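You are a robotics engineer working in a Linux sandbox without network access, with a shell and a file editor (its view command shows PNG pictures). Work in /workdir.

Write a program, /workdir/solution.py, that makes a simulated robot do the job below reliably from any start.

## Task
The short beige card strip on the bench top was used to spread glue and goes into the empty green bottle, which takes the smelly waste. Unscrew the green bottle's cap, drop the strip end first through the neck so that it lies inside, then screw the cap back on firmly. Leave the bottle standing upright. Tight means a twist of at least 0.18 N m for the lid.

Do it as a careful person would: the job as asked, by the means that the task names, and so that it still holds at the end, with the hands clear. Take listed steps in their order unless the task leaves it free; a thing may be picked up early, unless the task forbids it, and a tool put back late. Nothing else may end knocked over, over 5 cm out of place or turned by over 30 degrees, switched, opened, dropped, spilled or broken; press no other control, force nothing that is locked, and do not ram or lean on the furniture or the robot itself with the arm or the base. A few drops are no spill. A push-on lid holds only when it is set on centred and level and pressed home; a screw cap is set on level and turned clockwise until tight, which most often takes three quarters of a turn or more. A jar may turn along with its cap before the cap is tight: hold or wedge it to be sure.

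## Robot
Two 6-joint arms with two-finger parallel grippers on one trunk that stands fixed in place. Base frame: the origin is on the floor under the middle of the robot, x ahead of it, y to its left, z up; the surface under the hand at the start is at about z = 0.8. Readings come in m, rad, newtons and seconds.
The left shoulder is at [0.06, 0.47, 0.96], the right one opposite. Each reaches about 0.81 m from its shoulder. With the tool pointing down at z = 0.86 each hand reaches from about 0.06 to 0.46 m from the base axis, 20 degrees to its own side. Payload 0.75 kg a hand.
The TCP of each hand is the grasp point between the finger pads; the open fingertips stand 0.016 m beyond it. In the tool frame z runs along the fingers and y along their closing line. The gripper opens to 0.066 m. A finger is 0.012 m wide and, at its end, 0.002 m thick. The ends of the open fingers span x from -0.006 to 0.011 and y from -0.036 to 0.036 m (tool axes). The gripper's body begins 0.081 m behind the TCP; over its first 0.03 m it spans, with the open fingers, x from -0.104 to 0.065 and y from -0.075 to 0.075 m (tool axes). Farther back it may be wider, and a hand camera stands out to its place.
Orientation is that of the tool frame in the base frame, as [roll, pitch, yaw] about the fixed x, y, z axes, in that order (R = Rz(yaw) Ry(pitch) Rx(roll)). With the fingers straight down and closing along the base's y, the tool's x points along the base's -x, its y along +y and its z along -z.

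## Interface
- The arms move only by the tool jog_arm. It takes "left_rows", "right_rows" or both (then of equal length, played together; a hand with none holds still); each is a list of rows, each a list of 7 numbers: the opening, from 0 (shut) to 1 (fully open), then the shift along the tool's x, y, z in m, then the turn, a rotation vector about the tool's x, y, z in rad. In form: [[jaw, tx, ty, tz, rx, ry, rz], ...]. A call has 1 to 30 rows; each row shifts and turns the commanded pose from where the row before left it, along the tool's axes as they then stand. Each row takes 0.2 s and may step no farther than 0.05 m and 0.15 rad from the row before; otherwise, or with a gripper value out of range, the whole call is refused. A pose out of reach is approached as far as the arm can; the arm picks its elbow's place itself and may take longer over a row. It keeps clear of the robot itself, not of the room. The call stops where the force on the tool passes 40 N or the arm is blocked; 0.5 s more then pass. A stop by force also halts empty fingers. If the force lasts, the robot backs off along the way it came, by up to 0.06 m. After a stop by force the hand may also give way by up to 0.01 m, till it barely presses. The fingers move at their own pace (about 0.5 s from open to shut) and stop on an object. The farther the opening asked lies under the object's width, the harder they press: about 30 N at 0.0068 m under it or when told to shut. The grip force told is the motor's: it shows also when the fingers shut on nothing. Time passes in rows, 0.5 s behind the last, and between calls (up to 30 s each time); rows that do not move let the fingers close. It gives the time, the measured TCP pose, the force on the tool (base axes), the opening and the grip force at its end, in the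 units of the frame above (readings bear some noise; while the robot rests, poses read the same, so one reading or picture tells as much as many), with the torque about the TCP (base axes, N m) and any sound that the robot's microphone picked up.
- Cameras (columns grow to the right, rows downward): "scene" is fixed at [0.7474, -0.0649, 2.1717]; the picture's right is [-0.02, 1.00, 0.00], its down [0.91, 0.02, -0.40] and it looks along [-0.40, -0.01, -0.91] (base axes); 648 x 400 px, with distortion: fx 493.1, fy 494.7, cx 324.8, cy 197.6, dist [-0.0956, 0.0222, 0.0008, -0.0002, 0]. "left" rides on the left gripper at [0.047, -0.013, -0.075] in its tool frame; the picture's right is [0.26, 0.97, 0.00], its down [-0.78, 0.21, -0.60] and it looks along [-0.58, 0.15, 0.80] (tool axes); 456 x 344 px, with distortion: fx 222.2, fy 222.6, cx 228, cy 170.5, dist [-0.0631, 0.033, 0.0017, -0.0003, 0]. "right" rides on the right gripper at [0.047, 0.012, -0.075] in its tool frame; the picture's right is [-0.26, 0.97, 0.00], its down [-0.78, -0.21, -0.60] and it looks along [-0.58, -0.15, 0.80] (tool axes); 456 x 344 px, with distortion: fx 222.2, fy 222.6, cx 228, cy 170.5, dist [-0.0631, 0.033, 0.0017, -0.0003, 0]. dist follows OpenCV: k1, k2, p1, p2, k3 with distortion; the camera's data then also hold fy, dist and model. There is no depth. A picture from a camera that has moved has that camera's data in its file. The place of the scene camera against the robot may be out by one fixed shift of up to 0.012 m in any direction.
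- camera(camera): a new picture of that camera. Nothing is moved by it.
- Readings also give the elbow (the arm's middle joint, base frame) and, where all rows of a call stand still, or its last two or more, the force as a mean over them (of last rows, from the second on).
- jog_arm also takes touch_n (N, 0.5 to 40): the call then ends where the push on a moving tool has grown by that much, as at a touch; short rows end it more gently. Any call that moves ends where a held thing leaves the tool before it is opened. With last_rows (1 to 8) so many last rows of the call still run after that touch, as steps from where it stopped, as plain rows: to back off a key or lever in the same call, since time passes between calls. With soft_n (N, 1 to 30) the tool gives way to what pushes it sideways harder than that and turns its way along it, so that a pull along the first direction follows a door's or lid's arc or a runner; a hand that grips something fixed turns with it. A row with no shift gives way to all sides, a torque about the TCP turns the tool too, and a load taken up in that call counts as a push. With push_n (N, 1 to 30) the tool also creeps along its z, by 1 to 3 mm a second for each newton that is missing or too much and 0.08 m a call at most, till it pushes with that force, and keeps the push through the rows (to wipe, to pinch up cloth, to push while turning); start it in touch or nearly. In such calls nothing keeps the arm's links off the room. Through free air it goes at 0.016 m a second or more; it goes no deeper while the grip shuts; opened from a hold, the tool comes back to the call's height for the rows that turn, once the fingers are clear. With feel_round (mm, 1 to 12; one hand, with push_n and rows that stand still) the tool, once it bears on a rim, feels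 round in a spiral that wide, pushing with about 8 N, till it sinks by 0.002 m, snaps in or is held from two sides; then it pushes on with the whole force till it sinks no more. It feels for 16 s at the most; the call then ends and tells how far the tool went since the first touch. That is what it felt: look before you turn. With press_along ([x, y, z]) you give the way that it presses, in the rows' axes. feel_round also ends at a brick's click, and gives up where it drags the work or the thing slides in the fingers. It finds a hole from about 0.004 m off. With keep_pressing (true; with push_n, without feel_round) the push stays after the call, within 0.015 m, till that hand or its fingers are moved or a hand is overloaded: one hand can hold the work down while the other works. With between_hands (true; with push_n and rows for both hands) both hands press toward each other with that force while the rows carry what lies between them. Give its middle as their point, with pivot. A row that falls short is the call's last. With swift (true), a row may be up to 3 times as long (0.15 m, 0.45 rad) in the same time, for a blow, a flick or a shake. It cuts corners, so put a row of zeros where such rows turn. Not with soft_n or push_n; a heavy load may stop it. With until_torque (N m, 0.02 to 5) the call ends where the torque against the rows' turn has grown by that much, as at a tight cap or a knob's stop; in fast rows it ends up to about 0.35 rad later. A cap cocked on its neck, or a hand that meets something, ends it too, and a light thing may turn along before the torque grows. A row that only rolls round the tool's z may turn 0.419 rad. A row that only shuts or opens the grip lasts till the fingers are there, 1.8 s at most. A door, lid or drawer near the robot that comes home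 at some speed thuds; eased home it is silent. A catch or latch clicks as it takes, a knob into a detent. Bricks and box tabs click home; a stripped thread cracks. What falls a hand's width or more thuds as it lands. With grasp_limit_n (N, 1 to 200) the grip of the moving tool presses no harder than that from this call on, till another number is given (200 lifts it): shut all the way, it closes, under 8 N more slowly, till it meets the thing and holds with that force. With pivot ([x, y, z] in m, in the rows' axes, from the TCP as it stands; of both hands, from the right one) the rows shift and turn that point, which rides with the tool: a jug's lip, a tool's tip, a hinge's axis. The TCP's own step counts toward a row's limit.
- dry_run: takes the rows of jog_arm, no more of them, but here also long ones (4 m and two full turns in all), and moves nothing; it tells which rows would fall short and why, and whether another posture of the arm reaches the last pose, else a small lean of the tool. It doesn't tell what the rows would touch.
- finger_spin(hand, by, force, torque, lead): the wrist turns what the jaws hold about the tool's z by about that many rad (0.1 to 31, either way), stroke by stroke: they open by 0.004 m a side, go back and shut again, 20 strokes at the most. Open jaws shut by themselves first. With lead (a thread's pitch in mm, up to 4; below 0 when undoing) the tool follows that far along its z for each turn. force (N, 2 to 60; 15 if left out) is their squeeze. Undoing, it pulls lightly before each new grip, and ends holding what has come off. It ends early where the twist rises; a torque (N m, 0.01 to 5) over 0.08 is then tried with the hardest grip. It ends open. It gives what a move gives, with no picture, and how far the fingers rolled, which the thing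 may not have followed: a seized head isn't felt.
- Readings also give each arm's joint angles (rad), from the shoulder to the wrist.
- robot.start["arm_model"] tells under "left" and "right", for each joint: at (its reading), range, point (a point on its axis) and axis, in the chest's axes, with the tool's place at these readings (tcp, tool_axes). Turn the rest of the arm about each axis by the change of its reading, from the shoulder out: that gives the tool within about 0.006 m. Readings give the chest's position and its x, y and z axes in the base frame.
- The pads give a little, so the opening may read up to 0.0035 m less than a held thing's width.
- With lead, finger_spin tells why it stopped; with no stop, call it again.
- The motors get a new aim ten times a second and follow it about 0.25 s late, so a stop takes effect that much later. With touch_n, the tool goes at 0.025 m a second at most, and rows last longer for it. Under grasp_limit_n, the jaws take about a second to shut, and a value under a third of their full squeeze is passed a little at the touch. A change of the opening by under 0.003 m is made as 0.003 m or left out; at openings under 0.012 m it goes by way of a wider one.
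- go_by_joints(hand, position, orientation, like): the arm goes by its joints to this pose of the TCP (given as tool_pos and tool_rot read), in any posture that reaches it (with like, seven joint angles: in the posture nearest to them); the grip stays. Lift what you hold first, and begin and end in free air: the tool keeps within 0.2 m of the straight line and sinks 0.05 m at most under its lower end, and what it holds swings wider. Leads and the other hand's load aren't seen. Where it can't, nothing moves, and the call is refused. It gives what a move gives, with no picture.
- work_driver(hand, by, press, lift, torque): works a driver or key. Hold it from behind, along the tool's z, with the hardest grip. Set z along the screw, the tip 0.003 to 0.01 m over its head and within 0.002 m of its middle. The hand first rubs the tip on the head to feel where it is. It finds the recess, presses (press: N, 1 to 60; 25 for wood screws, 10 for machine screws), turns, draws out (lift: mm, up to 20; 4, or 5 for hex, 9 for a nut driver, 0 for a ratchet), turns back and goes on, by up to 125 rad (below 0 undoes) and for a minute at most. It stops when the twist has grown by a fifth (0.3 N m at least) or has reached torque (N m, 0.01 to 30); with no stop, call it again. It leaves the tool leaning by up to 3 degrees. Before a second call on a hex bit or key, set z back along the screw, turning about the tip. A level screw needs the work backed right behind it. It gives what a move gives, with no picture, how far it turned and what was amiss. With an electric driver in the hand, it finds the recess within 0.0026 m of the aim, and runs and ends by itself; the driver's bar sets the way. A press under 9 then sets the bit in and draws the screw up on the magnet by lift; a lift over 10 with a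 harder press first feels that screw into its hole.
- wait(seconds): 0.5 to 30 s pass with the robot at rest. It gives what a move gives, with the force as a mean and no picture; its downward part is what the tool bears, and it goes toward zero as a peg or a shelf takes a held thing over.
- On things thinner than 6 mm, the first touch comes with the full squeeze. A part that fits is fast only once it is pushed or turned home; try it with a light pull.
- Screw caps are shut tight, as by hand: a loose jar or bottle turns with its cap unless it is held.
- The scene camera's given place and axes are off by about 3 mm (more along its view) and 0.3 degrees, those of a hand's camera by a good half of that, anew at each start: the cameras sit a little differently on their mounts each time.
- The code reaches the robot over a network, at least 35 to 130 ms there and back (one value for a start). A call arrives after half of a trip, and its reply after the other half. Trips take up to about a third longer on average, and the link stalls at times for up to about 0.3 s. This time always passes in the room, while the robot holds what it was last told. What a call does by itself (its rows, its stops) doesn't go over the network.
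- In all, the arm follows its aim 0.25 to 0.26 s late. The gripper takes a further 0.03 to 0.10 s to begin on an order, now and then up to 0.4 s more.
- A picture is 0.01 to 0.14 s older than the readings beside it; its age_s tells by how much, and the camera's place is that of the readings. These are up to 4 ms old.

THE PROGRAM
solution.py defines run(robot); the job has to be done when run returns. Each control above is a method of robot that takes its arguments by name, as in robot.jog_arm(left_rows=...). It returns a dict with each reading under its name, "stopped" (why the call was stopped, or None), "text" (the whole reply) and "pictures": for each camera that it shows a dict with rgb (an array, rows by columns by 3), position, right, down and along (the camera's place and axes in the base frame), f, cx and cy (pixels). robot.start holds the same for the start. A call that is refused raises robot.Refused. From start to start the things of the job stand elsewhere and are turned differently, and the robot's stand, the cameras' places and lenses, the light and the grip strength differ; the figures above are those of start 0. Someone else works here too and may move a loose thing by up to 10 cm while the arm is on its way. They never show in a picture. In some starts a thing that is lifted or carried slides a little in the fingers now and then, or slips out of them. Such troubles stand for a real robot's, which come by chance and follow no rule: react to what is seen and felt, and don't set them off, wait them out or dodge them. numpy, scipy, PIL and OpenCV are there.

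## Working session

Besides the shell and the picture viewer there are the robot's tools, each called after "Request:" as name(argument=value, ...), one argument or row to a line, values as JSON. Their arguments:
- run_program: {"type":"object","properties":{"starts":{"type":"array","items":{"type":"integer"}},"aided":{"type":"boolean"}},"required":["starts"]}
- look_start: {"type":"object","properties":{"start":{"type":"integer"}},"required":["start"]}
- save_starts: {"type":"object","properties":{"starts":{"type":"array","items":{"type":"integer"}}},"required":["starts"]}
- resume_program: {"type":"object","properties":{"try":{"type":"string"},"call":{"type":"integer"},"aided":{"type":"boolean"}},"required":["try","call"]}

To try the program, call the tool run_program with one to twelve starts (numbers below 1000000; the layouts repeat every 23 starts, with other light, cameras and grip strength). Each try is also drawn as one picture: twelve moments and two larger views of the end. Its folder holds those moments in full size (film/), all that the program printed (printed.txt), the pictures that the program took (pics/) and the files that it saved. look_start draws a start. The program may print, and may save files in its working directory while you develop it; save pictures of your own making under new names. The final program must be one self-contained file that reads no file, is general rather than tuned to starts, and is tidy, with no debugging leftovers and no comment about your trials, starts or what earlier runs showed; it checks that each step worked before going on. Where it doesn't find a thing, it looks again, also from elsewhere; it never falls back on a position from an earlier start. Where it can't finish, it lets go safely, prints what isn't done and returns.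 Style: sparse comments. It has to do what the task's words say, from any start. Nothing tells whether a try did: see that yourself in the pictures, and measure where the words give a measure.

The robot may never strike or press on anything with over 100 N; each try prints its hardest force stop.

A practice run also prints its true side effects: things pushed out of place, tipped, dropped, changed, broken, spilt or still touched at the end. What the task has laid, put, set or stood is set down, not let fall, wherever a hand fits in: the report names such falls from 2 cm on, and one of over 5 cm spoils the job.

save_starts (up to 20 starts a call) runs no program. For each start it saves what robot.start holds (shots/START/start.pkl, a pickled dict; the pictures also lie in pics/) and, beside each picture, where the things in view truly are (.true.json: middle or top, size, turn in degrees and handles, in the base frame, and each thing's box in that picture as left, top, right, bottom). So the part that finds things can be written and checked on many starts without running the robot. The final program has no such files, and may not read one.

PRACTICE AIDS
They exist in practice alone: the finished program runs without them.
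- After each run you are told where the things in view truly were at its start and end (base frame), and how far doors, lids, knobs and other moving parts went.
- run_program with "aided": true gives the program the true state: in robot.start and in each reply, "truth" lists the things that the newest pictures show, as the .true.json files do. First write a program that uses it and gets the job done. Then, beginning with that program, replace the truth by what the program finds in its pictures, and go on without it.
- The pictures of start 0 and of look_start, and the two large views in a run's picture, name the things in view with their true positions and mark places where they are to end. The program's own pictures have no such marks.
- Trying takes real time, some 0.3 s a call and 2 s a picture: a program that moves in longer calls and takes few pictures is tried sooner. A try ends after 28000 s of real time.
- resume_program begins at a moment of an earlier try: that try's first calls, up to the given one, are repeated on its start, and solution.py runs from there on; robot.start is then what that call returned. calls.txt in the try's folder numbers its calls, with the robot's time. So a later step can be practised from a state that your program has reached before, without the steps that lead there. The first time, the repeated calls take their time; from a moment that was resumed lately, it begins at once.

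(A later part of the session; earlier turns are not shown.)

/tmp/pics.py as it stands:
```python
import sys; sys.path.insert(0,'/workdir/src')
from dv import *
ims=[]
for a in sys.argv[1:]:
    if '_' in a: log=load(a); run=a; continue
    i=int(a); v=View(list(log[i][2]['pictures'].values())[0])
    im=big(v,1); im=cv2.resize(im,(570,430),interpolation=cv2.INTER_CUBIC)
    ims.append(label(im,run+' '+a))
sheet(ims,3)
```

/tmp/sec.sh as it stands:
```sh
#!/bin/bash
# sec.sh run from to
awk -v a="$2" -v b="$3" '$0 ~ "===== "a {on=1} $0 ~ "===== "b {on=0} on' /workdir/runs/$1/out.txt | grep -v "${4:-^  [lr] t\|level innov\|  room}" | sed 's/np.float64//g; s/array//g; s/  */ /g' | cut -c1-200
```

View /tmp/m.png

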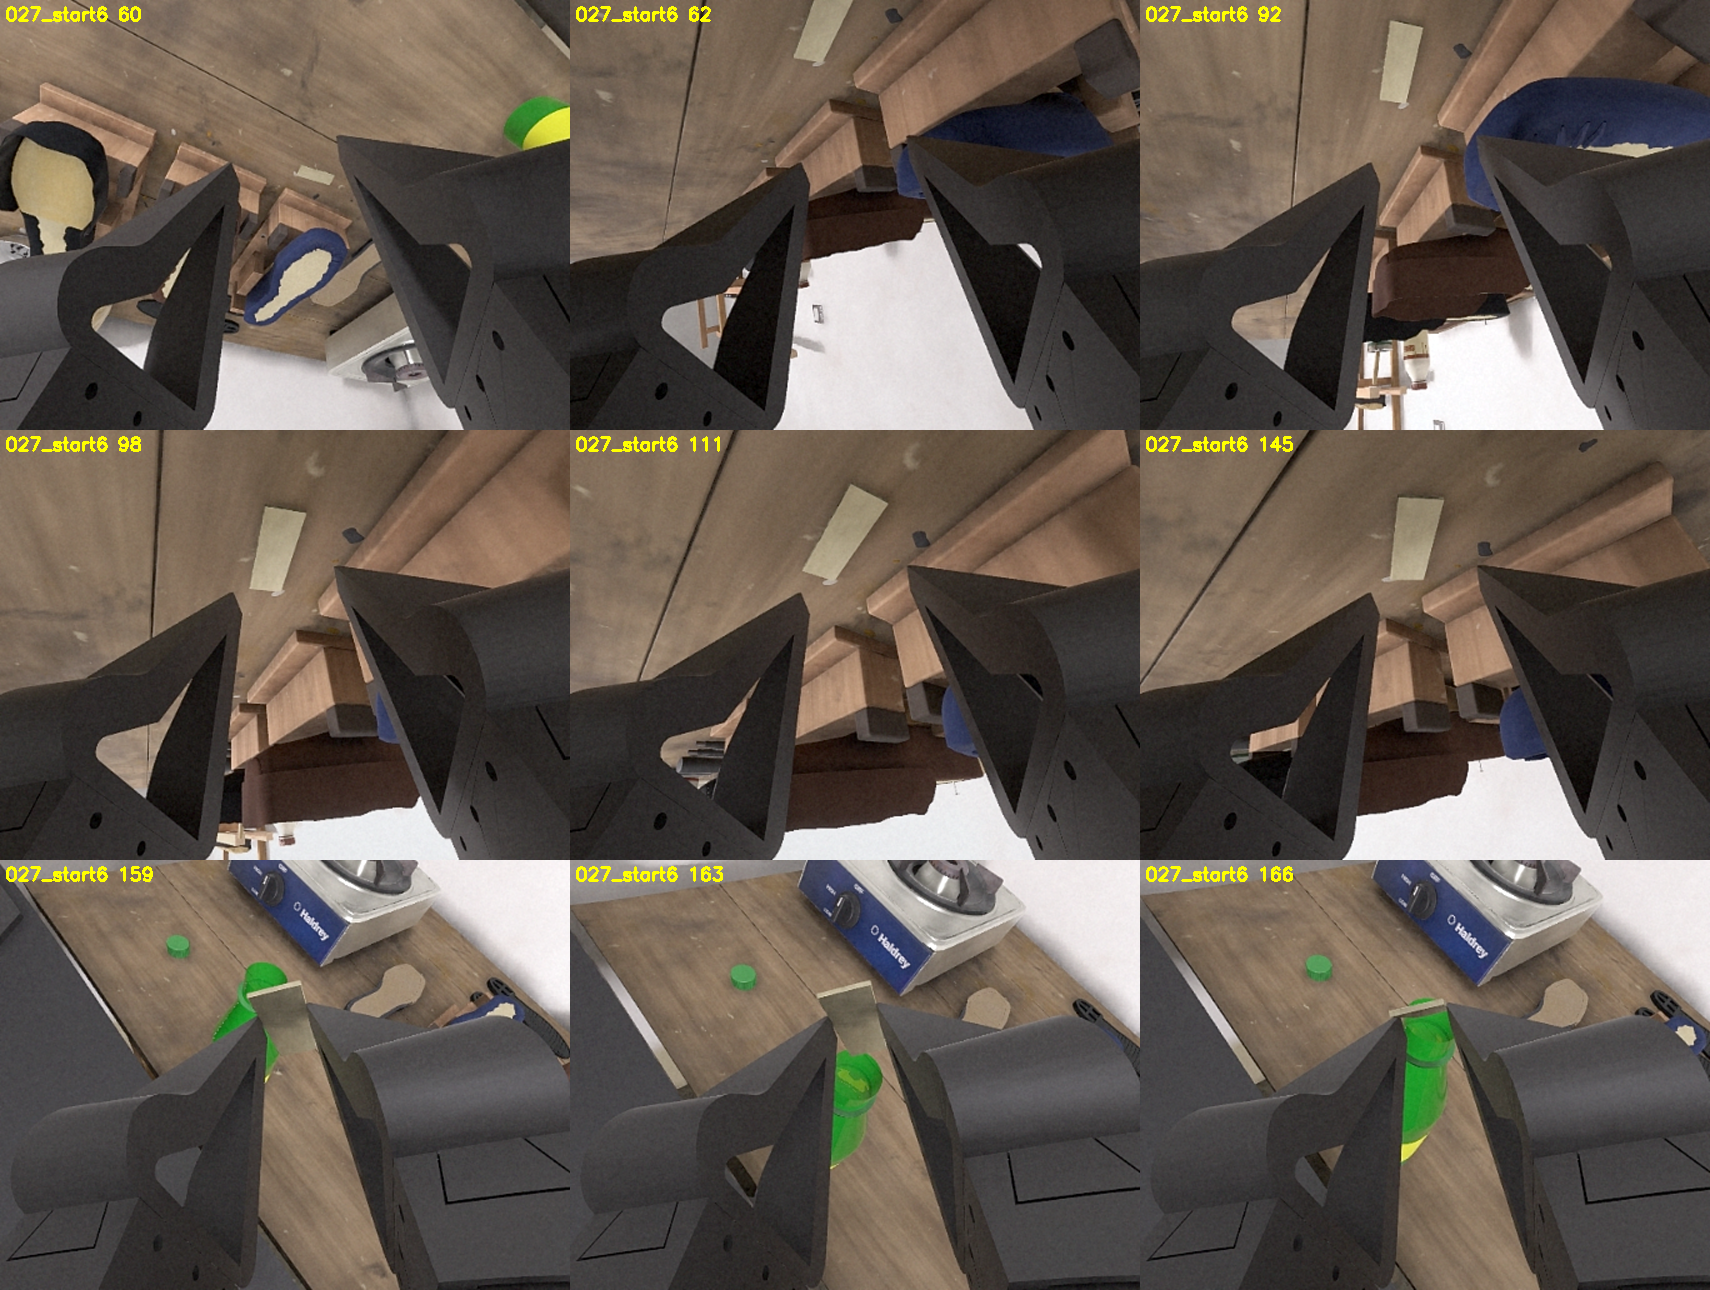

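```bash
/tmp/sec.sh 027_start6 'drop_strip 5' 'screw_on 2' '^  [lr] t\|  room' | tail -n +18 | head -75; echo; echo 21 21 21; /tmp/sec.sh 027_start21 drop_strip screw_on | head -120
```

```text
 nudge [-0. -0. -0.003] [ 0.4471 -0.0777 0.823 ] [-17.3 -20.2 13.3]
 nudge [0. 0. 0.0104] [ 0.4471 -0.0776 0.8229] [ -9.4 -11.4 2.9]
 r grip 0 0.0175 5.8 [ 0.4478 -0.0773 0.8229]
 #153 pic right tle [0.249, 0.102, 0.901] 179 0 rip [0.457, -0.081, 0.9] -30 1 lid [0.319, 0.343, 0.808] 52 0
held strip [ 0.4 0.2 -2.6] [0.4 1.8 0. ] 0.78
 #156 pic right tle [0.249, 0.102, 0.901] 179 0 rip [0.177, 0.026, 1.047] -26 93 lid [0.319, 0.343, 0.808] 52 0
right level innov [-0.6 1.4 -5.1] [-0.7 -0.7 -0.7] chi 31 [-0.1 0.4 0.1 1.1 1.1 3.8] [ 3.1 -6.3 3.8]
held strip [ 0. 0.5 -0.2] [ 0.3 -1.5 -0. ] 0.78
bottle [0.2729 0.121 0.8 ] 0.41 [0.2495 0.0993 0.8035] [0.2489 0.1002 1.0065] [-0.3 -0.2 -0. ] [0.34 0.92] 120
 #159 pic right tle [0.249, 0.102, 0.901] 179 0 rip [0.209, 0.052, 1.042] -26 93 lid [0.319, 0.343, 0.808] 52 0
held strip [ 0. 0.5 -0.4] [ 0.5 0.3 -0. ] 0.89
bottle [0.2683 0.1176 0.8 ] 0.19 [0.2514 0.1018 0.8005] [0.2512 0.1024 1.0035] [-0.2 -0. 0. ] [0.23 0.87] 60
 #163 pic right tle [0.249, 0.102, 0.901] 179 0 rip [0.249, 0.113, 1.03] -26 93 lid [0.319, 0.343, 0.808] 52 0
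held strip [0.4 0.5 0.2] [-0.4 6.8 -0. ] 0.95
bottle [0.2868 0.0977 0.8 ] 0.32 [0.2495 0.1 0.8 ] [0.2495 0.0999 1.003 ] [ 0. -0. 0.] [0.57 0.79] 14
CORNER (0.004, -0.004) [ 3.3 0.3 -0.9]
CORNER (0.011, -0.005) [11.1 -8.1 -0.2]
 #166 pic right tle [0.251, 0.111, 0.903] 179 5 rip [0.242, 0.118, 1.019] 19 119 lid [0.319, 0.343, 0.808] 52 0
held strip [-0.1 -0.2 -0. ] [ 0.1 -2.6 0. ] 0.39
Setback in drop_strip: the strip sits badly in the fingers
===== screw_on 0
plan 0.0 None [0.251 0.102 0.8 ] [0.251 0.102 0.8 ]
 r grip 0 0.0168 33.2 [0.221 0.0961 1.0318]
Setback in screw_on: the fingers missed the bottle
===== screw_on 1
STOP stopped in row 26 (right hand): the held thing left the tool; the commanded pose is now the measured one
Setback in screw_on: stopped in row 26 (right hand): the held thing left the tool; the commanded pose is now the measured one

21 21 21
===== drop_strip 0
 #74 pic scene tle [0.297, 0.092, 0.901] 94 0 rip [0.459, 0.11, 0.801] 124 0 lid [0.368, 0.329, 0.808] -48 0
strip [((0.0), ([0.4539, 0.12 , 0.8 ]), 125), ((7.9), ([0.5474, 0.156 , 0.8 ]), 115)]
plan 4.1 ('left', ([ 0.57, -0.82, -0. ]), (0.0), 0.52) [0.294 0.104 0.8 ] [0.294 0.104 0.8 ]
 l grip 0.04 0.04 0.1 [0.2711 0.4495 1.1326]
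 #77 pic left tle [0.297, 0.092, 0.901] 94 0 rip [0.459, 0.11, 0.801] 124 0 lid [0.368, 0.329, 0.808] -48 0
strip [((0.1), ([0.4535, 0.1185, 0.8 ]), 124)]
 #79 pic left tle [0.297, 0.092, 0.901] 94 0 rip [0.459, 0.11, 0.801] 124 0 lid [0.368, 0.329, 0.808] -48 0
strip [((0.0), ([0.4546, 0.119 , 0.8 ]), 125)]
 #81 pic left tle [0.297, 0.092, 0.901] 94 0 rip [0.459, 0.11, 0.801] 124 0 lid [0.368, 0.329, 0.808] -48 0
strip [((0.0), ([0.455 , 0.1182, 0.8 ]), 124)]
 nudge [-0. -0. -0.003] [0.448 0.1302 0.821 ] [-2.8 4.7 16.7]
 nudge [0. 0. 0.0084] [0.4477 0.1303 0.821 ] [-1. 0.8 2.5]
 l grip 0 0.0177 6.1 [0.4473 0.131 0.8211]
 #89 pic left tle [0.297, 0.092, 0.901] 94 0 rip [0.456, 0.108, 0.901] 125 0 lid [0.368, 0.329, 0.808] -48 0
held strip [-0.2 -0.1 1.2] [-0.1 -0.9 -0. ] 0.38
Setback in drop_strip: the strip sits badly in the fingers
===== drop_strip 1
 nudge [-0. -0. -0.003] [0.3173 0.484 0.8233] [2.2 1.1 7.3]
 nudge [-0. -0. -0.003] [0.3173 0.4839 0.8217] [1.3 1.5 8.9]
 nudge [-0. -0. -0.003] [0.3201 0.4833 0.8211] [-1. 0.5 17. ]
 nudge [0. 0. 0.012] [0.3124 0.4829 0.8229] [ 6. 0.7 -11.3]
 l grip 0.066 0.0658 0.2 [0.3122 0.4829 0.823 ]
 #100 pic scene tle [0.297, 0.092, 0.901] 94 0 rip [0.331, 0.473, 0.801] -179 0 lid [0.368, 0.329, 0.808] -48 0
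scene bottle [0.2833 0.1093 0.8 ] 1.0
 #101 pic scene tle [0.297, 0.092, 0.901] 94 0 rip [0.331, 0.473, 0.801] -179 0 lid [0.368, 0.329, 0.808] -48 0
strip [((0.2), ([0.3245, 0.4848, 0.8 ]), -180), ((9.3), ([0.5508, 0.1547, 0.8 ]), 132)]
plan 4.7 ('left', ([ 1., 0., -0.]), (-0.3), 0.4) [0.283 0.109 0.8 ] [0.283 0.109 0.8 ]
 l grip 0.04 0.0398 0.1 [0.2698 0.4505 1.1294]
 #104 pic left tle [0.297, 0.092, 0.901] 94 0 rip [0.331, 0.473, 0.801] -179 0 lid [0.368, 0.329, 0.808] -48 0
strip [((0.0), ([0.3252, 0.4835, 0.8 ]), -179)]
 #106 pic left tle [0.297, 0.092, 0.901] 94 0 rip [0.331, 0.473, 0.801] -179 0 lid [0.368, 0.329, 0.808] -48 0
strip [((0.0), ([0.3253, 0.4839, 0.8 ]), -179)]
 #109 pic left tle [0.297, 0.092, 0.901] 94 0 rip [0.331, 0.473, 0.801] -179 0 lid [0.368, 0.329, 0.808] -48 0
strip [((0.0), ([0.3256, 0.4836, 0.8 ]), -179)]
STOP stopped in row 3 (left hand): the force on the tool passed its limit at 56 N (the readings are from after the stop); the commanded pose is now the mea
 nudge [-0. -0. -0.003] [0.3131 0.4835 0.8205] [-2.5 -0.1 -0.1]
 nudge [0. 0. 0.0078] [0.3107 0.4829 0.8238] [ 2.7 -2.6 -8.7]
 l grip 0 0.0 0.0 [0.3116 0.4825 0.825 ]
Setback in drop_strip: the fingers missed the strip
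===== drop_strip 2
 l grip 0.066 0.0658 0.2 [0.3109 0.4834 0.8251]
 #118 pic scene tle [0.297, 0.092, 0.901] 94 0 rip [0.331, 0.473, 0.801] -179 0 lid [0.368, 0.329, 0.808] -48 0
scene bottle [0.2828 0.1092 0.8 ] 1.0
 #119 pic scene tle [0.297, 0.092, 0.901] 94 0 rip [0.331, 0.473, 0.801] -179 0 lid [0.368, 0.329, 0.808] -48 0
strip [((0.2), ([0.3245, 0.4848, 0.8 ]), -180), ((11.8), ([0.5505, 0.1554, 0.8 ]), 130)]
plan 4.8 ('left', ([ 1. , 0.01, -0. ]), (-0.3), 0.66) [0.283 0.109 0.8 ] [0.283 0.109 0.8 ]
 l grip 0.04 0.0398 0.2 [0.2683 0.4535 1.1328]
 #122 pic left tle [0.297, 0.092, 0.901] 94 0 rip [0.331, 0.473, 0.801] -179 0 lid [0.368, 0.329, 0.808] -48 0
strip [((0.1), ([0.3251, 0.4847, 0.8 ]), -178)]
 #124 pic left tle [0.297, 0.092, 0.901] 94 0 rip [0.331, 0.473, 0.801] -179 0 lid [0.368, 0.329, 0.808] -48 0
strip []
Setback in drop_strip: the strip is not where it was
===== drop_strip 3
 l grip 0.066 0.0658 0.2 [0.2902 0.49 0.9088]
 #128 pic scene tle [0.297, 0.092, 0.901] 94 0 rip [0.331, 0.473, 0.801] -179 0 lid [0.368, 0.329, 0.808] -48 0
scene bottle [0.2833 0.1093 0.8 ] 1.0
 #129 pic scene tle [0.297, 0.092, 0.901] 94 0 rip [0.331, 0.473, 0.801] -179 0 lid [0.368, 0.329, 0.808] -48 0
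strip [((0.2), ([0.3245, 0.4847, 0.8 ]), -180), ((10.7), ([0.5525, 0.1545, 0.8 ]), 138)]
plan 4.8 ('left', ([ 1., 0., -0.]), (0.3), 0.66) [0.283 0.109 0.8 ] [0.283 0.109 0.8 ]
 l grip 0.04 0.0398 0.1 [0.2706 0.4519 1.1317]
 #132 pic left tle [0.297, 0.092, 0.901] 94 0 rip [0.331, 0.473, 0.801] -179 0 lid [0.368, 0.329, 0.808] -48 0
strip [((0.0), ([0.3245, 0.4849, 0.8 ]), -178)]
 #134 pic left tle [0.297, 0.092, 0.901] 94 0 rip [0.331, 0.473, 0.801] -179 0 lid [0.368, 0.329, 0.808] -48 0
strip []
Setback in drop_strip: the strip is not where it was
===== drop_strip 4
 l grip 0.066 0.0658 0.1 [0.2915 0.4793 0.9109]
 #138 pic scene tle [0.297, 0.092, 0.901] 94 0 rip [0.331, 0.473, 0.801] -179 0 lid [0.368, 0.329, 0.808] -48 0
scene bottle [0.2831 0.1092 0.8 ] 1.0
 #139 pic scene tle [0.297, 0.092, 0.901] 94 0 rip [0.331, 0.473, 0.801] -179 0 lid [0.368, 0.329, 0.808] -48 0
strip [((0.2), ([0.3245, 0.4847, 0.8 ]), -180)]
plan 5.3 ('left', ([-1., -0., 0.]), (-0.45), 0.52) [0.283 0.109 0.8 ] [0.283 0.109 0.8 ]
 l grip 0.04 0.0398 0.0 [0.2714 0.4502 1.1306]
 #142 pic left tle [0.297, 0.092, 0.901] 94 0 rip [0.331, 0.473, 0.801] -179 0 lid [0.368, 0.329, 0.808] -48 0
strip [((0.1), ([0.3241, 0.4848, 0.8 ]), -179)]
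 #144 pic left tle [0.297, 0.092, 0.901] 94 0 rip [0.331, 0.473, 0.801] -179 0 lid [0.368, 0.329, 0.808] -48 0
strip [((0.0), ([0.323 , 0.4875, 0.8 ]), -178)]
 #146 pic left tle [0.297, 0.092, 0.901] 94 0 rip [0.331, 0.473, 0.801] -179 0 lid [0.368, 0.329, 0.808] -48 0
strip [((0.0), ([0.3222, 0.4879, 0.8 ]), -179)]
 nudge [-0. -0. -0.003] [0.3338 0.4883 0.8198] [ 4.5 -0.6 24.6]
 nudge [0. 0. 0.0072] [0.3337 0.4881 0.8198] [ 6. -0.4 10.6]
 l grip 0 0.0198 5.1 [0.3326 0.487 0.8196]
 nudge [0. 0. 0.002] [0.3322 0.4875 0.8199] [-1.9 0. 4. ]
 l grip 0 0.0174 6.3 [0.3323 0.4876 0.82 ]
 #156 pic left tle [0.297, 0.092, 0.901] 94 0 rip [0.331, 0.479, 0.903] 158 1 lid [0.368, 0.329, 0.808] -48 0
held strip [ 0.3 -0.3 -1.2] [-0.3 2. -0. ] 0.78
 #160 pic left tle [0.297, 0.092, 0.901] 94 0 rip [0.208, 0.17, 1.055] 45 90 lid [0.368, 0.329, 0.808] -48 0
held strip [ 0.3 -1.3 0.2] [-0.6 3.2 -0. ] 0.88
bottle [0.316 0.0859 0.8 ] 0.63 [0.292 0.1019 0.8017] [0.2917 0.102 1.0047] [-0. -0.1 -0. ] [0.36 0.97] 136
 #162 pic left tle [0.297, 0.092, 0.901] 94 0 rip [0.243, 0.135, 1.044] 45 90 lid [0.368, 0.329, 0.808] -48 0
held strip [ 0.2 -0.4 0.1] [-0.5 3.8 0. ] 0.79
bottle [0.3139 0.091 0.8 ] 0.24 [0.2913 0.1031 0.8022] [0.2911 0.1027 1.0052] [ 0.1 -0. 0. ] [0.26 0.96] 69
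 #166 pic left tle [0.297, 0.092, 0.901] 94 0 rip [0.291, 0.087, 1.034] 45 90 lid [0.368, 0.329, 0.808] -48 0
held strip [ 0.2 -0.2 -0.5] [-0.6 3.8 0. ] 0.85
bottle [0.3286 0.1144 0.8 ] 0.31 [0.2924 0.1025 0.8001] [0.2925 0.1024 1.0031] [0. 0. 0.] [0.85 0.94] 18
CORNER (0.004, -0.004) [ 6. -3. 0.2]
CORNER (0.011, -0.005) [10.6 -5.7 -1.2]
 #169 pic left tle [0.296, 0.091, 0.902] 94 1 rip [0.286, 0.083, 1.025] 45 90 lid [0.368, 0.329, 0.808] -48 0
held strip [ 0.2 -0.3 0.3] [-0.7 3.6 -0. ] 0.86
CORNER (0.012, -0.007, 0.25) [11.9 -6.1 0.5]
CORNER (0.012, -0.012, 0) [ 12.7 -11.2 -0.4]
CORNER (0.009, -0.02, 0) [ 8.3 -21.2 -0.2]
 #173 pic left tle [0.297, 0.092, 0.901] 94 0 rip [0.297, 0.093, 1.008] -122 91 lid [0.368, 0.329, 0.808] -48 0
held strip [ 0.1 -0.1 0.2] [-0.7 3.2 -0. ] 0.85
SOUND heard: thud
 l grip 0.04 0.0406 0.0 [0.2778 0.1164 1.0204]
 l grip 0.066 0.066 0.0 [0.2777 0.1166 1.02 ]
 #179 pic scene tle [0.297, 0.092, 0.901] 94 0 rip [0.296, 0.091, 0.811] -47 166 lid [0.368, 0.329, 0.808] -48 0
strip []
```

```bash
/tmp/sec.sh 027_start21 'drop_strip 1' 'drop_strip 2' 'xxxx' | tail -22; for s in 7 8 13; do echo; echo START $s; /tmp/sec.sh 027_start$s drop_strip screw_on | grep -v 'pic scene\|^scene\|CORNER' | sed 's/lid \[.*//' | head -60; done
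```

```text
 l grip 0.04 0.0398 0.1 [0.2698 0.4505 1.1294]
 room [0.03 0.03 0.03 0.03]
 l t206 [0.1549 0.4767 1.05 ] err [0.2 1.4 0. ] [ 0.4 -0.5 0.2] F [ 5.2 -2.6 7.8] gap 0.0398 q [-0. -0.9 2.3 -0. 1.7 -0.1]
 #104 pic left tle [0.297, 0.092, 0.901] 94 0 rip [0.331, 0.473, 0.801] -179 0 lid [0.368, 0.329, 0.808] -48 0
left level innov [-1.2 3.8 1.9] [ 0.1 -0. 0. ] chi 6 [ 0. 0.5 -0.7 1.6 -2.3 -0.4] [-18.7 8.7 2.4]
strip [((0.0), ([0.3252, 0.4835, 0.8 ]), -179)]
 room [0.03 0.03 0.03 0.03]
 l t212 [0.3006 0.4851 0.9149] err [-1.8 -1.3 -0.4] [-0.4 0.6 0.1] F [ 0.6 -1.2 7.1] gap 0.0398 q [ 0.2 -0.4 2.6 -0.3 0.7 0.6]
 #106 pic left tle [0.297, 0.092, 0.901] 94 0 rip [0.331, 0.473, 0.801] -179 0 lid [0.368, 0.329, 0.808] -48 0
left level innov [ 0.2 1.4 -1.2] [ 0.1 -0.1 0.1] chi 3 [ 0.1 0.5 -0.8 1.7 -2.3 -0.4] [-18.9 9.2 2. ]
strip [((0.0), ([0.3253, 0.4839, 0.8 ]), -179)]
 l t215 [0.3088 0.4855 0.8562] err [ 2.6 -0.1 0.1] [ 0.2 -0.1 -0.1] F [0.7 2.5 7.9] gap 0.0398 q [ 0.1 -0.2 2.6 -0.5 0.4 0.8]
 l t216 [0.3054 0.4856 0.8565] err [-0.9 0.1 0.5] [-0.1 0.3 -0.1] F [11.6 -1.3 -7.3] gap 0.0398 q [ 0.1 -0.2 2.7 -0.5 0.4 0.8]
 #109 pic left tle [0.297, 0.092, 0.901] 94 0 rip [0.331, 0.473, 0.801] -179 0 lid [0.368, 0.329, 0.808] -48 0
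strip [((0.0), ([0.3256, 0.4836, 0.8 ]), -179)]
 l t218 [0.3146 0.4835 0.8299] err [0.6 0.3 0.2] [ 0. -0.4 -0.1] F [0.1 0. 6.1] gap 0.0398 q [ 0.1 -0.1 2.7 -0.7 0.3 1.1]
 l t220 [0.3134 0.4835 0.8207] err [-0.6 0.3 5.1] [ 0.1 -0.7 -0.5] F [-19.8 8.8 30.1] gap 0.0395 q [ 0.1 -0. 2.7 -0.9 0.3 1.2]
STOP stopped in row 3 (left hand): the force on the tool passed its limit at 56 N (the readings are from after the stop); the commanded pose is now the mea
 nudge [-0. -0. -0.003] [0.3131 0.4835 0.8205] [-2.5 -0.1 -0.1]
 nudge [0. 0. 0.0078] [0.3107 0.4829 0.8238] [ 2.7 -2.6 -8.7]
 l grip 0 0.0 0.0 [0.3116 0.4825 0.825 ]
Setback in drop_strip: the fingers missed the strip

START 7
===== drop_strip 0
strip [((0.0), ([ 0.4058, -0.0869, 0.8 ]), 72)]
plan 0.0 ('right', ([0.31, 0.95, 0. ]), (0.0), 0.52) [0.313 0.146 0.8 ] [0.313 0.146 0.8 ]
 r grip 0.04 0.0399 0.1 [ 0.2698 -0.4525 1.1301]
 #72 pic right tle [0.318, 0.136, 0.901] 73 0 rip [0.411, -0.094, 0.801] -109 0 
strip [((0.0), ([ 0.4064, -0.0854, 0.8 ]), 71)]
 #74 pic right tle [0.318, 0.136, 0.901] 73 0 rip [0.411, -0.094, 0.801] -109 0 
strip [((0.2), ([ 0.4064, -0.086 , 0.8 ]), 71)]
 #76 pic right tle [0.318, 0.136, 0.901] 73 0 rip [0.411, -0.094, 0.801] -109 0 
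strip [((0.0), ([ 0.4067, -0.0863, 0.8 ]), 72)]
 nudge [-0. -0. -0.003] [ 0.402 -0.1001 0.8169] [ 2.3 -1.3 10.6]
 nudge [0. 0. 0.0043] [ 0.402 -0.1004 0.8168] [4.2 0.7 6.2]
 r grip 0 0.0 4.0 [ 0.3998 -0.0994 0.8168]
Setback in drop_strip: the fingers missed the strip
===== drop_strip 1
 r grip 0.066 0.0657 0.1 [ 0.401 -0.0994 0.8176]
strip [((0.0), ([ 0.3441, -0.1337, 0.8 ]), 62)]
plan 0.3 ('right', ([-0.47, -0.88, -0. ]), (0.15), 0.52) [0.312 0.155 0.8 ] [0.312 0.155 0.8 ]
 r grip 0.04 0.0399 0.0 [ 0.269 -0.4488 1.1306]
 #89 pic right tle [0.318, 0.136, 0.901] 73 0 rip [0.35, -0.14, 0.801] -118 0 
strip [((0.0), ([ 0.3442, -0.1332, 0.8 ]), 62)]
 #91 pic right tle [0.318, 0.136, 0.901] 73 0 rip [0.35, -0.14, 0.801] -118 0 
strip []
Setback in drop_strip: the strip is not where it was
===== drop_strip 2
 r grip 0.066 0.0657 0.0 [ 0.3546 -0.1097 0.9124]
 nudge [0. 0. 0.08] [ 0.3541 -0.108 0.9751] [-13.1 -17.5 -6.7]
strip [((0.0), ([ 0.3441, -0.1336, 0.8 ]), 62)]
plan 0.4 ('right', ([0.47, 0.88, 0. ]), (-0.15), 0.4) [0.312 0.155 0.8 ] [0.312 0.155 0.8 ]
 r grip 0.04 0.0399 0.0 [ 0.2688 -0.452 1.1307]
 #99 pic right tle [0.318, 0.136, 0.901] 73 0 rip [0.35, -0.14, 0.801] -118 0 
strip [((0.0), ([ 0.3441, -0.1349, 0.8 ]), 62)]
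 #101 pic right tle [0.318, 0.136, 0.901] 73 0 rip [0.35, -0.14, 0.801] -118 0 
strip [((0.0), ([ 0.3447, -0.1338, 0.8 ]), 62)]
 #103 pic right tle [0.318, 0.136, 0.901] 73 0 rip [0.35, -0.14, 0.801] -118 0 
strip [((0.2), ([ 0.3453, -0.1337, 0.8 ]), 64)]
 nudge [-0. -0. -0.003] [ 0.3408 -0.1453 0.8159] [-0.8 -0.7 15.3]
 nudge [0. 0. 0.004] [ 0.3406 -0.1454 0.8159] [-0.7 -2.2 6.1]
 r grip 0 0.0179 4.2 [ 0.3396 -0.1451 0.8161]
 #112 pic right tle [0.318, 0.136, 0.901] 73 0 rip [0.352, -0.143, 0.901] -123 0 
held strip [-0.3 -0. 2.5] [-0.5 1. 0. ] 0.97
 #114 pic right tle [0.318, 0.136, 0.901] 73 0 rip [0.249, 0.064, 1.057] 146 91 
held strip [-0.1 -0.1 0.2] [-0.2 1.4 -0. ] 0.89
bottle [0.3307 0.1599 0.8 ] 0.14 [0.3117 0.1436 0.8002] [0.3113 0.144 1.0032] [-0.1 -0.1 0. ] [0.27 0.97] 59
 #116 pic right tle [0.318, 0.136, 0.901] 73 0 rip [0.27, 0.086, 1.045] 147 91 
held strip [-0.1 0. 0.3] [-0.5 0.3 0. ] 0.92
bottle [0.3322 0.1551 0.8 ] 0.06 [0.3109 0.1439 0.8003] [0.3109 0.1439 1.0033] [-0. -0. -0.] [0.4 1. ] 30
 #120 pic right tle [0.318, 0.136, 0.901] 73 0 rip [0.311, 0.142, 1.034] 146 91 
held strip [-0.3 -0.3 1.5] [-0.4 1.3 0. ] 0.97
bottle [0.3441 0.1426 0.8 ] 0.34 [0.31 0.1433 0.8 ] [0.31 0.1436 1.003 ] [-0.1 -0. 0. ] [0.56 0.83] 23
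 #123 pic right tle [0.316, 0.137, 0.902] 73 1 rip [0.305, 0.144, 1.024] 146 91 
held strip [-0.2 -0.2 1.3] [-0.3 1.6 0. ] 0.94
 #127 pic right tle [0.317, 0.136, 0.902] 73 0 rip [0.316, 0.137, 1.007] -151 92 
held strip [-0.3 -0.8 1.4] [-0.3 1.3 0. ] 0.97
SOUND heard: thud
 r grip 0.04 0.0395 0.0 [0.3009 0.1299 1.0218]
 r grip 0.066 0.0657 0.0 [0.3013 0.1297 1.0218]
strip []

START 8
===== drop_strip 0
strip [((0.0), ([0.4703, 0.105 , 0.8 ]), 108), ((16.6), ([0.5544, 0.1004, 0.8 ]), 72)]
plan 5.6 ('left', ([ 0.31, -0.95, -0. ]), (0.45), 0.52) [0.295 0.162 0.8 ] [0.295 0.162 0.8 ]
 l grip 0.04 0.04 0.1 [0.2693 0.4502 1.1309]
 #59 pic left tle [0.297, 0.162, 0.901] 141 0 rip [0.47, 0.105, 0.801] 108 0 
strip [((0.0), ([0.4711, 0.1038, 0.8 ]), 109)]
 #62 pic left tle [0.297, 0.162, 0.901] 141 0 rip [0.47, 0.105, 0.801] 108 0 
strip []
Setback in drop_strip: the strip is not where it was
===== drop_strip 1
 l grip 0.066 0.0659 0.1 [0.4583 0.1256 0.912 ]
strip [((0.0), ([0.4702, 0.1051, 0.8 ]), 108), ((17.9), ([0.5552, 0.0985, 0.8 ]), 100)]
plan 6.0 ('left', ([ 0.32, -0.95, -0. ]), (0.3), 0.66) [0.296 0.172 0.8 ] [0.296 0.172 0.8 ]
 l grip 0.04 0.04 0.1 [0.2675 0.4502 1.1296]
 #70 pic left tle [0.297, 0.162, 0.901] 141 0 rip [0.47, 0.105, 0.801] 108 0 
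strip [((0.0), ([0.4698, 0.1052, 0.8 ]), 109)]
 #74 pic left tle [0.297, 0.162, 0.901] 141 0 rip [0.47, 0.105, 0.801] 108 0 
strip []
Setback in drop_strip: the strip is not where it was
===== drop_strip 2
 l grip 0.066 0.0659 0.0 [0.4526 0.1368 0.9133]
strip [((0.0), ([0.4703, 0.1051, 0.8 ]), 108), ((10.2), ([0.5535, 0.0988, 0.8 ]), 93)]
plan 6.8 ('left', ([ 0.31, -0.95, -0. ]), (0.15), 0.52) [0.296 0.172 0.8 ] [0.296 0.172 0.8 ]
 l grip 0.04 0.04 0.1 [0.2706 0.4505 1.1308]
 #82 pic left tle [0.297, 0.162, 0.901] 141 0 rip [0.47, 0.105, 0.801] 108 0 
strip [((0.0), ([0.4698, 0.1056, 0.8 ]), 109)]
 #85 pic left tle [0.297, 0.162, 0.901] 141 0 rip [0.47, 0.105, 0.801] 108 0 
strip [((0.0), ([0.4704, 0.1042, 0.8 ]), 108)]
 #87 pic left tle [0.297, 0.162, 0.901] 141 0 rip [0.47, 0.105, 0.801] 108 0 
strip [((0.0), ([0.4715, 0.1035, 0.8 ]), 107)]
 nudge [-0. -0. -0.003] [0.4704 0.1161 0.8232] [-0.6 5.7 17. ]
 nudge [0. 0. 0.0106] [0.4701 0.1162 0.8231] [ 3. -0.8 3.8]
 l grip 0 0.0176 5.2 [0.4687 0.1163 0.8232]
 #95 pic left tle [0.297, 0.162, 0.901] 141 0 rip [0.474, 0.105, 0.902] 117 4 
held strip [ 0.4 0.5 -2.1] [-0.2 -2.6 0. ] 0.58
 #99 pic left tle [0.297, 0.162, 0.901] 141 0 rip [0.211, 0.227, 1.058] -139 96 
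held strip [ 0.3 0.1 -0.7] [-0.7 -5. -0. ] 0.86
bottle [0.322 0.1491 0.8 ] 0.53 [0.2961 0.1631 0.8028] [0.2955 0.1624 1.0058] [ 0.2 -0.2 0. ] [0.28 0.93] 124
 #102 pic left tle [0.297, 0.162, 0.901] 141 0 rip [0.242, 0.194, 1.048] -140 96 
held strip [ 0.6 -0.9 -2.2] [-0.2 4.8 -0. ] 0.85
bottle [0.3199 0.1541 0.8 ] 0.14 [0.2974 0.163 0.8012] [0.2969 0.1614 1.0042] [ 0.4 -0.1 0. ] [0.98 0.97] 61
 #105 pic left tle [0.297, 0.162, 0.901] 141 0 rip [0.292, 0.154, 1.036] -140 96 
held strip [ 0.7 -0.6 -1.6] [ 0.1 2.3 -0. ] 0.85
bottle [0.3231 0.1755 0.8 ] 0.31 [0.2963 0.1627 0.8 ] [0.2964 0.1624 1.003 ] [0.1 0. 0. ] [0.73 1. ] 21
 #108 pic left tle [0.296, 0.159, 0.902] 141 2 rip [0.289, 0.147, 1.024] -139 96 
held strip [ 0.6 -0.7 -1.3] [ 0.4 1.8 -0. ] 0.87
 #112 pic left tle [0.298, 0.161, 0.902] 141 1 rip [0.3, 0.158, 1.011] 139 95 
held strip [ 0.2 -0. -1.6] [-0.5 -0.6 -0. ] 0.71
SOUND heard: thud
 l grip 0.04 0.0397 0.0 [0.2818 0.17 1.0234]
 l grip 0.066 0.0656 0.1 [0.2819 0.17 1.0235]
strip [((12.2), ([0.5537, 0.1018, 0.8 ]), 71)]

START 13
===== drop_strip 0
strip [((0.0), ([ 0.4792, -0.0718, 0.8 ]), 138), ((47.1), ([0.5673, 0.1509, 0.8 ]), 46)]
plan 0.3 ('right', ([ 0.74, -0.67, -0. ]), (0.15), 0.52) [0.366 0.125 0.8 ] [0.366 0.125 0.8 ]
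 r grip 0.04 0.0395 0.1 [ 0.2711 -0.4524 1.1314]
 #72 pic right tle [0.359, 0.122, 0.901] 153 0 rip [0.472, -0.073, 0.801] -43 0 
strip [((0.0), ([ 0.4794, -0.0726, 0.8 ]), 137)]
 #74 pic right tle [0.359, 0.122, 0.901] 153 0 rip [0.472, -0.073, 0.801] -43 0 
strip [((0.0), ([ 0.4814, -0.0746, 0.8 ]), 138)]
 #77 pic right tle [0.359, 0.122, 0.901] 153 0 rip [0.397, -0.036, 0.801] -41 0 
strip []
Setback in drop_strip: the strip is not where it was
===== drop_strip 1
 r grip 0.066 0.0655 0.1 [ 0.46 -0.0591 0.8569]
strip [((0.0), ([ 0.4038, -0.0351, 0.8 ]), 140), ((16.9), ([0.5598, 0.1485, 0.8 ]), 98)]
plan 0.2 ('right', ([-0.76, 0.65, 0. ]), (0.0), 0.4) [0.354 0.128 0.8 ] [0.354 0.128 0.8 ]
 r grip 0.04 0.0395 0.1 [ 0.2661 -0.4504 1.1279]
 #85 pic right tle [0.359, 0.122, 0.901] 153 0 rip [0.397, -0.036, 0.801] -41 0 
strip [((0.0), ([ 0.4027, -0.0346, 0.8 ]), 140)]
 #87 pic right tle [0.359, 0.122, 0.901] 153 0 rip [0.397, -0.036, 0.801] -41 0 
strip [((0.0), ([ 0.4004, -0.0342, 0.8 ]), 140)]
 #89 pic right tle [0.359, 0.122, 0.901] 153 0 rip [0.397, -0.036, 0.801] -41 0 
strip [((0.0), ([ 0.3991, -0.0337, 0.8 ]), 140)]
 nudge [-0. -0. -0.003] [ 0.4102 -0.0442 0.8217] [-13.4 -15.2 14.1]
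 nudge [0. 0. 0.009] [ 0.4099 -0.0445 0.8219] [-16.2 -15.1 6.7]
 r grip 0 0.0174 6.7 [ 0.4112 -0.0442 0.8216]
 #100 pic right tle [0.359, 0.122, 0.901] 153 0 rip [0.396, -0.038, 0.899] -40 1 
held strip [ 0.4 0.2 -1.9] [-0.6 2.5 -0. ] 0.92
 #102 pic right tle [0.359, 0.122, 0.901] 153 0 rip [0.268, 0.052, 1.061] 140 91 
held strip [ 0.7 0.6 -3. ] [-0.2 2.3 -0. ] 0.97
bottle [0.388 0.1378 0.8 ] 0.14 [0.3674 0.1232 0.7997] [0.3674 0.1233 1.0027] [-0. -0. 0.] [0.32 0.98] 59
 #104 pic right tle [0.359, 0.122, 0.901] 153 0 rip [0.309, 0.075, 1.04] 139 90 
held strip [ 0.6 0.7 -3.4] [-0.1 2.8 0. ] 0.95
bottle [0.3899 0.135 0.8 ] 0.09 [0.3676 0.1223 0.8002] [0.3673 0.1228 1.0032] [-0.2 -0.1 -0. ] [0.35 0.98] 49
 #107 pic right tle [0.359, 0.122, 0.901] 153 0 rip [0.355, 0.129, 1.035] 140 91 
held strip [ 0.4 0.4 -3. ] [-0.2 2.4 0. ] 0.95
bottle [0.4059 0.1209 0.8 ] 0.29 [0.3669 0.1228 0.7999] [0.3669 0.1228 1.0029] [ 0. -0. -0.] [0.62 0.95] 21
 #110 pic right tle [0.357, 0.124, 0.902] 153 2 rip [0.348, 0.133, 1.021] 138 90 
held strip [ 0.7 0.7 -3.1] [-0.3 2.6 -0. ] 1.0
 #114 pic right tle [0.359, 0.122, 0.901] 153 0 rip [0.361, 0.123, 1.008] -157 91 
held strip [ 0.3 0.1 -1.4] [ 0.2 4.2 -0. ] 1.0
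SOUND heard: thud
 r grip 0.04 0.0406 0.1 [0.354 0.1087 1.0196]
 r grip 0.066 0.066 0.0 [0.354 0.1086 1.0195]
strip []
```

```bash
cd /workdir/src; python3 /tmp/pics.py 027_start7 91 112 027_start8 62 74 85 95 027_start21 89 124 156; /tmp/sec.sh 027_start11 screw_on put_back | grep 'PECK\|Setback\|=====\|TURNED' | sed 's/rip \[.*lid/lid/' | head -90
```

```text
===== screw_on 0
PECK 0.0025 [0. 0. 0.] [ 1.8 -1.5 1.9] [ 1.2 -0.6 0. ] -1.9 tle [0.355, 0.114, 0.902] 165 0 lid [0.355, 0.114, 1.012] 131 3
PECK 0.0025 [-0.2 0. 0. ] [0.4 0.4 1.1] [0.1 0.9 0. ] 0.5 tle [0.355, 0.114, 0.902] 165 0 lid [0.355, 0.114, 1.013] 132 1
PECK 0.0025 [-0.5 -0.2 0. ] [ 0.4 -2. 2.5] [-0.4 -0.8 0. ] -1.8 tle [0.355, 0.114, 0.902] 165 0 lid [0.354, 0.113, 1.013] 131 3
PECK 0.0025 [-0.7 0.3 0. ] [-1.8 0.4 0.9] [-2. 0.8 0. ] 2.2 tle [0.355, 0.114, 0.902] 165 0 lid [0.353, 0.115, 1.013] 131 1
PECK 0.005 [-0.7 0.3 0. ] [-0.3 -1.2 1.7] [-0.8 -0.5 0. ] 2.4 tle [0.355, 0.114, 0.901] 165 0 lid [0.353, 0.114, 1.011] 132 0
PECK 0.0025 [0.5 0.5 0. ] [0.1 0. 0.7] [-0.1 0.3 0. ] 0.5 tle [0.355, 0.114, 0.902] 165 0 lid [0.355, 0.114, 1.012] 131 0
PECK 0.0025 [1.3 0.8 0. ] [ 4.3 -0.7 2.3] [3.5 0.4 0. ] -2.2 tle [0.355, 0.114, 0.902] 165 0 lid [0.358, 0.114, 1.012] 132 3
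PECK 0.0025 [1.3 0.8 0. ] [ 1.8 -0.3 0.1] [ 1.8 -0.2 0. ] 1.8 tle [0.355, 0.114, 0.902] 165 0 lid [0.356, 0.114, 1.011] 131 2
PECK 0.005 [1.3 0.8 0. ] [ 1.5 -1.1 -0.2] [ 1.6 -1.2 0. ] 3.0 tle [0.355, 0.114, 0.902] 165 0 lid [0.355, 0.114, 1.01] 132 2
PECK 0.0025 [1.3 1. 0. ] [0.4 1.4 0.9] [0.1 1.8 0. ] -1.1 tle [0.356, 0.113, 0.901] 165 0 lid [0.356, 0.115, 1.011] 131 1
PECK 0.0025 [-1.5 0.8 0. ] [-1.1 -0.5 -5.6] [ 0.7 -3. 0. ] 7.0 tle [0.355, 0.113, 0.901] 165 0 lid [0.354, 0.113, 1.005] 132 1
PECK 0.005 [-1.5 0.8 0. ] [ 0.6 -0.6 0.2] [ 0.5 -0.5 0. ] 1.1 tle [0.355, 0.113, 0.901] 165 0 lid [0.355, 0.115, 1.008] 131 1
PECK 0.0025 [-1.5 0.8 0. ] [-1.4 3.1 0.5] [-1.6 3.3 0. ] -2.1 tle [0.354, 0.113, 0.901] 165 0 lid [0.353, 0.115, 1.012] 132 6
PECK 0.0025 [-1.5 0.8 0. ] [-1.8 0.1 0.1] [-1.8 0.1 0. ] 2.4 tle [0.355, 0.113, 0.901] 165 0 lid [0.353, 0.113, 1.011] 131 0
PECK 0.005 [-1.5 0.8 0. ] [-1.9 -0. 0.3] [-2. 0.1 0. ] 2.5 tle [0.355, 0.113, 0.901] 165 0 lid [0.354, 0.113, 1.011] 132 0
PECK 0.0025 [1.5 1. 0. ] [ 3.9 -1.3 1.2] [ 3.5 -0.7 0. ] -1.5 tle [0.355, 0.113, 0.901] 165 0 lid [0.358, 0.112, 1.011] 131 3
PECK 0.0025 [1.5 1. 0. ] [ 3.1 -0.5 0.7] [ 2.8 -0.2 0. ] -0.3 tle [0.354, 0.113, 0.901] 165 0 lid [0.356, 0.114, 1.011] 131 2
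PECK 0.0025 [1.5 1. 0. ] [ 0.7 2. -0.2] [0.7 1.9 0. ] 0.9 tle [0.354, 0.113, 0.901] 165 0 lid [0.355, 0.115, 1.011] 132 1
PECK 0.0025 [-0.5 -2. 0. ] [ 0.8 -3.6 2.9] [-0.1 -2.1 0. ] -2.2 tle [0.354, 0.113, 0.902] 165 0 lid [0.355, 0.11, 1.012] 132 4
Setback in screw_on: the cap does not go over the neck
===== screw_on 1
PECK 0.0025 [0. 0. 0.] [-0.3 -0.2 -0.6] [-0.1 -0.5 0. ] 0.3 tle [0.352, 0.115, 0.901] 163 0 lid [0.352, 0.115, 1.01] 131 3
PECK 0.0025 [0. 0.5 0. ] [-0.5 1.9 0.3] [-0.6 2. 0. ] -0.1 tle [0.352, 0.115, 0.901] 163 0 lid [0.352, 0.116, 1.011] 131 1
PECK 0.0025 [0.3 0.5 0. ] [0.8 0.2 0.4] [0.7 0.4 0. ] -0.3 tle [0.352, 0.115, 0.902] 163 0 lid [0.353, 0.115, 1.01] 131 0
PECK 0.0025 [-0.7 0.3 0. ] [ 0.1 -1.3 0.6] [-0.1 -0.9 0. ] -0.5 tle [0.352, 0.115, 0.902] 163 0 lid [0.352, 0.114, 1.01] 131 4
PECK 0.0025 [-0.7 0.5 0. ] [-0.5 -1.1 1.2] [-0.8 -0.6 0. ] 0.6 tle [0.352, 0.115, 0.901] 163 0 lid [0.351, 0.116, 1.008] 131 2
PECK 0.0025 [-0.5 0.8 0. ] [-0.3 2.1 0.2] [-0.3 2.2 0. ] -1.8 tle [0.352, 0.115, 0.901] 163 0 lid [0.352, 0.116, 1.012] 131 5
PECK 0.0025 [-0.7 0.8 0. ] [ 0.4 1.3 -0.6] [0.5 1. 0. ] 1.8 tle [0.352, 0.115, 0.901] 163 0 lid [0.352, 0.116, 1.011] 132 0
PECK 0.005 [-0.7 0.8 0. ] [ 0.3 -0.1 -3.5] [ 1.4 -1.8 0. ] 5.7 tle [0.352, 0.115, 0.901] 163 0 lid [0.351, 0.115, 1.006] 131 1
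PECK 0.0085 [-0.7 0.8 0. ] [ 0.2 -0.1 -2.8] [ 1.1 -1.3 0. ] 4.9 tle [0.352, 0.115, 0.901] 163 0 lid [0.351, 0.116, 1.006] 131 1
PECK 0.0025 [-0.7 0.8 0. ] [-2.3 2.7 0.1] [-2.3 2.7 0. ] -1.8 tle [0.352, 0.115, 0.901] 163 0 lid [0.35, 0.118, 1.01] 132 2
PECK 0.0025 [-0.7 0.8 0. ] [ 0.7 1.4 -0.2] [0.8 1.3 0. ] -1.2 tle [0.352, 0.115, 0.901] 163 0 lid [0.353, 0.116, 1.011] 132 3
PECK 0.0025 [-1. 0.5 0. ] [ 0.1 -0.1 -2.4] [ 0.9 -1.2 0. ] 3.7 tle [0.352, 0.115, 0.901] 163 0 lid [0.351, 0.116, 1.007] 132 1
PECK 0.005 [-1. 0.5 0. ] [-0.3 0.5 -0.2] [-0.2 0.4 0. ] 0.7 tle [0.352, 0.115, 0.901] 163 0 lid [0.351, 0.116, 1.01] 132 0
PECK 0.0025 [-1.7 0.3 0. ] [-2.8 1.5 -0.9] [-2.5 1.2 0. ] 0.4 tle [0.352, 0.115, 0.901] 163 0 lid [0.35, 0.117, 1.011] 131 2
PECK 0.0025 [-1.5 0. 0. ] [-0.3 -1.7 2.4] [-1. -0.5 0. ] -3.3 tle [0.352, 0.115, 0.901] 163 0 lid [0.351, 0.114, 1.012] 132 3
PECK 0.0025 [1.8 0. 0. ] [ 1.7 -1.2 1.6] [ 1.2 -0.6 0. ] 2.2 tle [0.352, 0.115, 0.901] 163 0 lid [0.354, 0.114, 1.012] 132 3
PECK 0.005 [1.8 0. 0. ] [ 1.6 -1.3 0.6] [ 1.4 -1.1 0. ] 3.7 tle [0.352, 0.115, 0.901] 163 0 lid [0.354, 0.113, 1.011] 132 1
PECK 0.0085 [1.8 0. 0. ] [ 1.5 -1.2 -0.6] [ 1.7 -1.4 0. ] 4.0 tle [0.351, 0.115, 0.901] 163 0 lid [0.353, 0.113, 1.011] 132 1
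PECK 0.0025 [2. 0.3 0. ] [ 2. -1.2 -0. ] [ 2. -1.2 0. ] -0.5 tle [0.351, 0.115, 0.901] 163 0 lid [0.354, 0.114, 1.011] 132 3
PECK 0.0025 [2. 0.5 0. ] [ 3.1 -0.4 2.5] [2.3 0.6 0. ] -3.2 tle [0.351, 0.115, 0.901] 163 0 lid [0.354, 0.116, 1.012] 132 4
Setback in screw_on: the cap does not go over the neck
===== screw_on 2
PECK 0.0025 [0. 0. 0.] [ 1.8 -1.6 0.9] [ 1.5 -1.2 0. ] -1.8 tle [0.349, 0.115, 0.902] 165 0 lid [0.35, 0.114, 1.012] 132 3
PECK 0.0025 [0. 0. 0.] [ 0.4 -0.8 -0.2] [ 0.4 -0.9 0. ] 2.1 tle [0.348, 0.116, 0.902] 165 0 lid [0.349, 0.116, 1.009] 132 1
PECK 0.005 [0. 0. 0.] [-0.2 -0.3 -4.4] [ 1.2 -2.4 0. ] 6.3 tle [0.348, 0.116, 0.902] 165 0 lid [0.349, 0.115, 1.006] 132 1
PECK 0.0085 [0. 0. 0.] [-1. -0. -6.9] [ 1.3 -3.4 0. ] 8.6 tle [0.348, 0.116, 0.901] 165 0 lid [0.348, 0.115, 1.004] 132 1
TURNED 291.0 [-0.36 -0.11 -0.4 ] [0.15 0. 0.36] tle [0.349, 0.116, 0.902] 165 0 lid [0.348, 0.115, 0.999] -150 0
```

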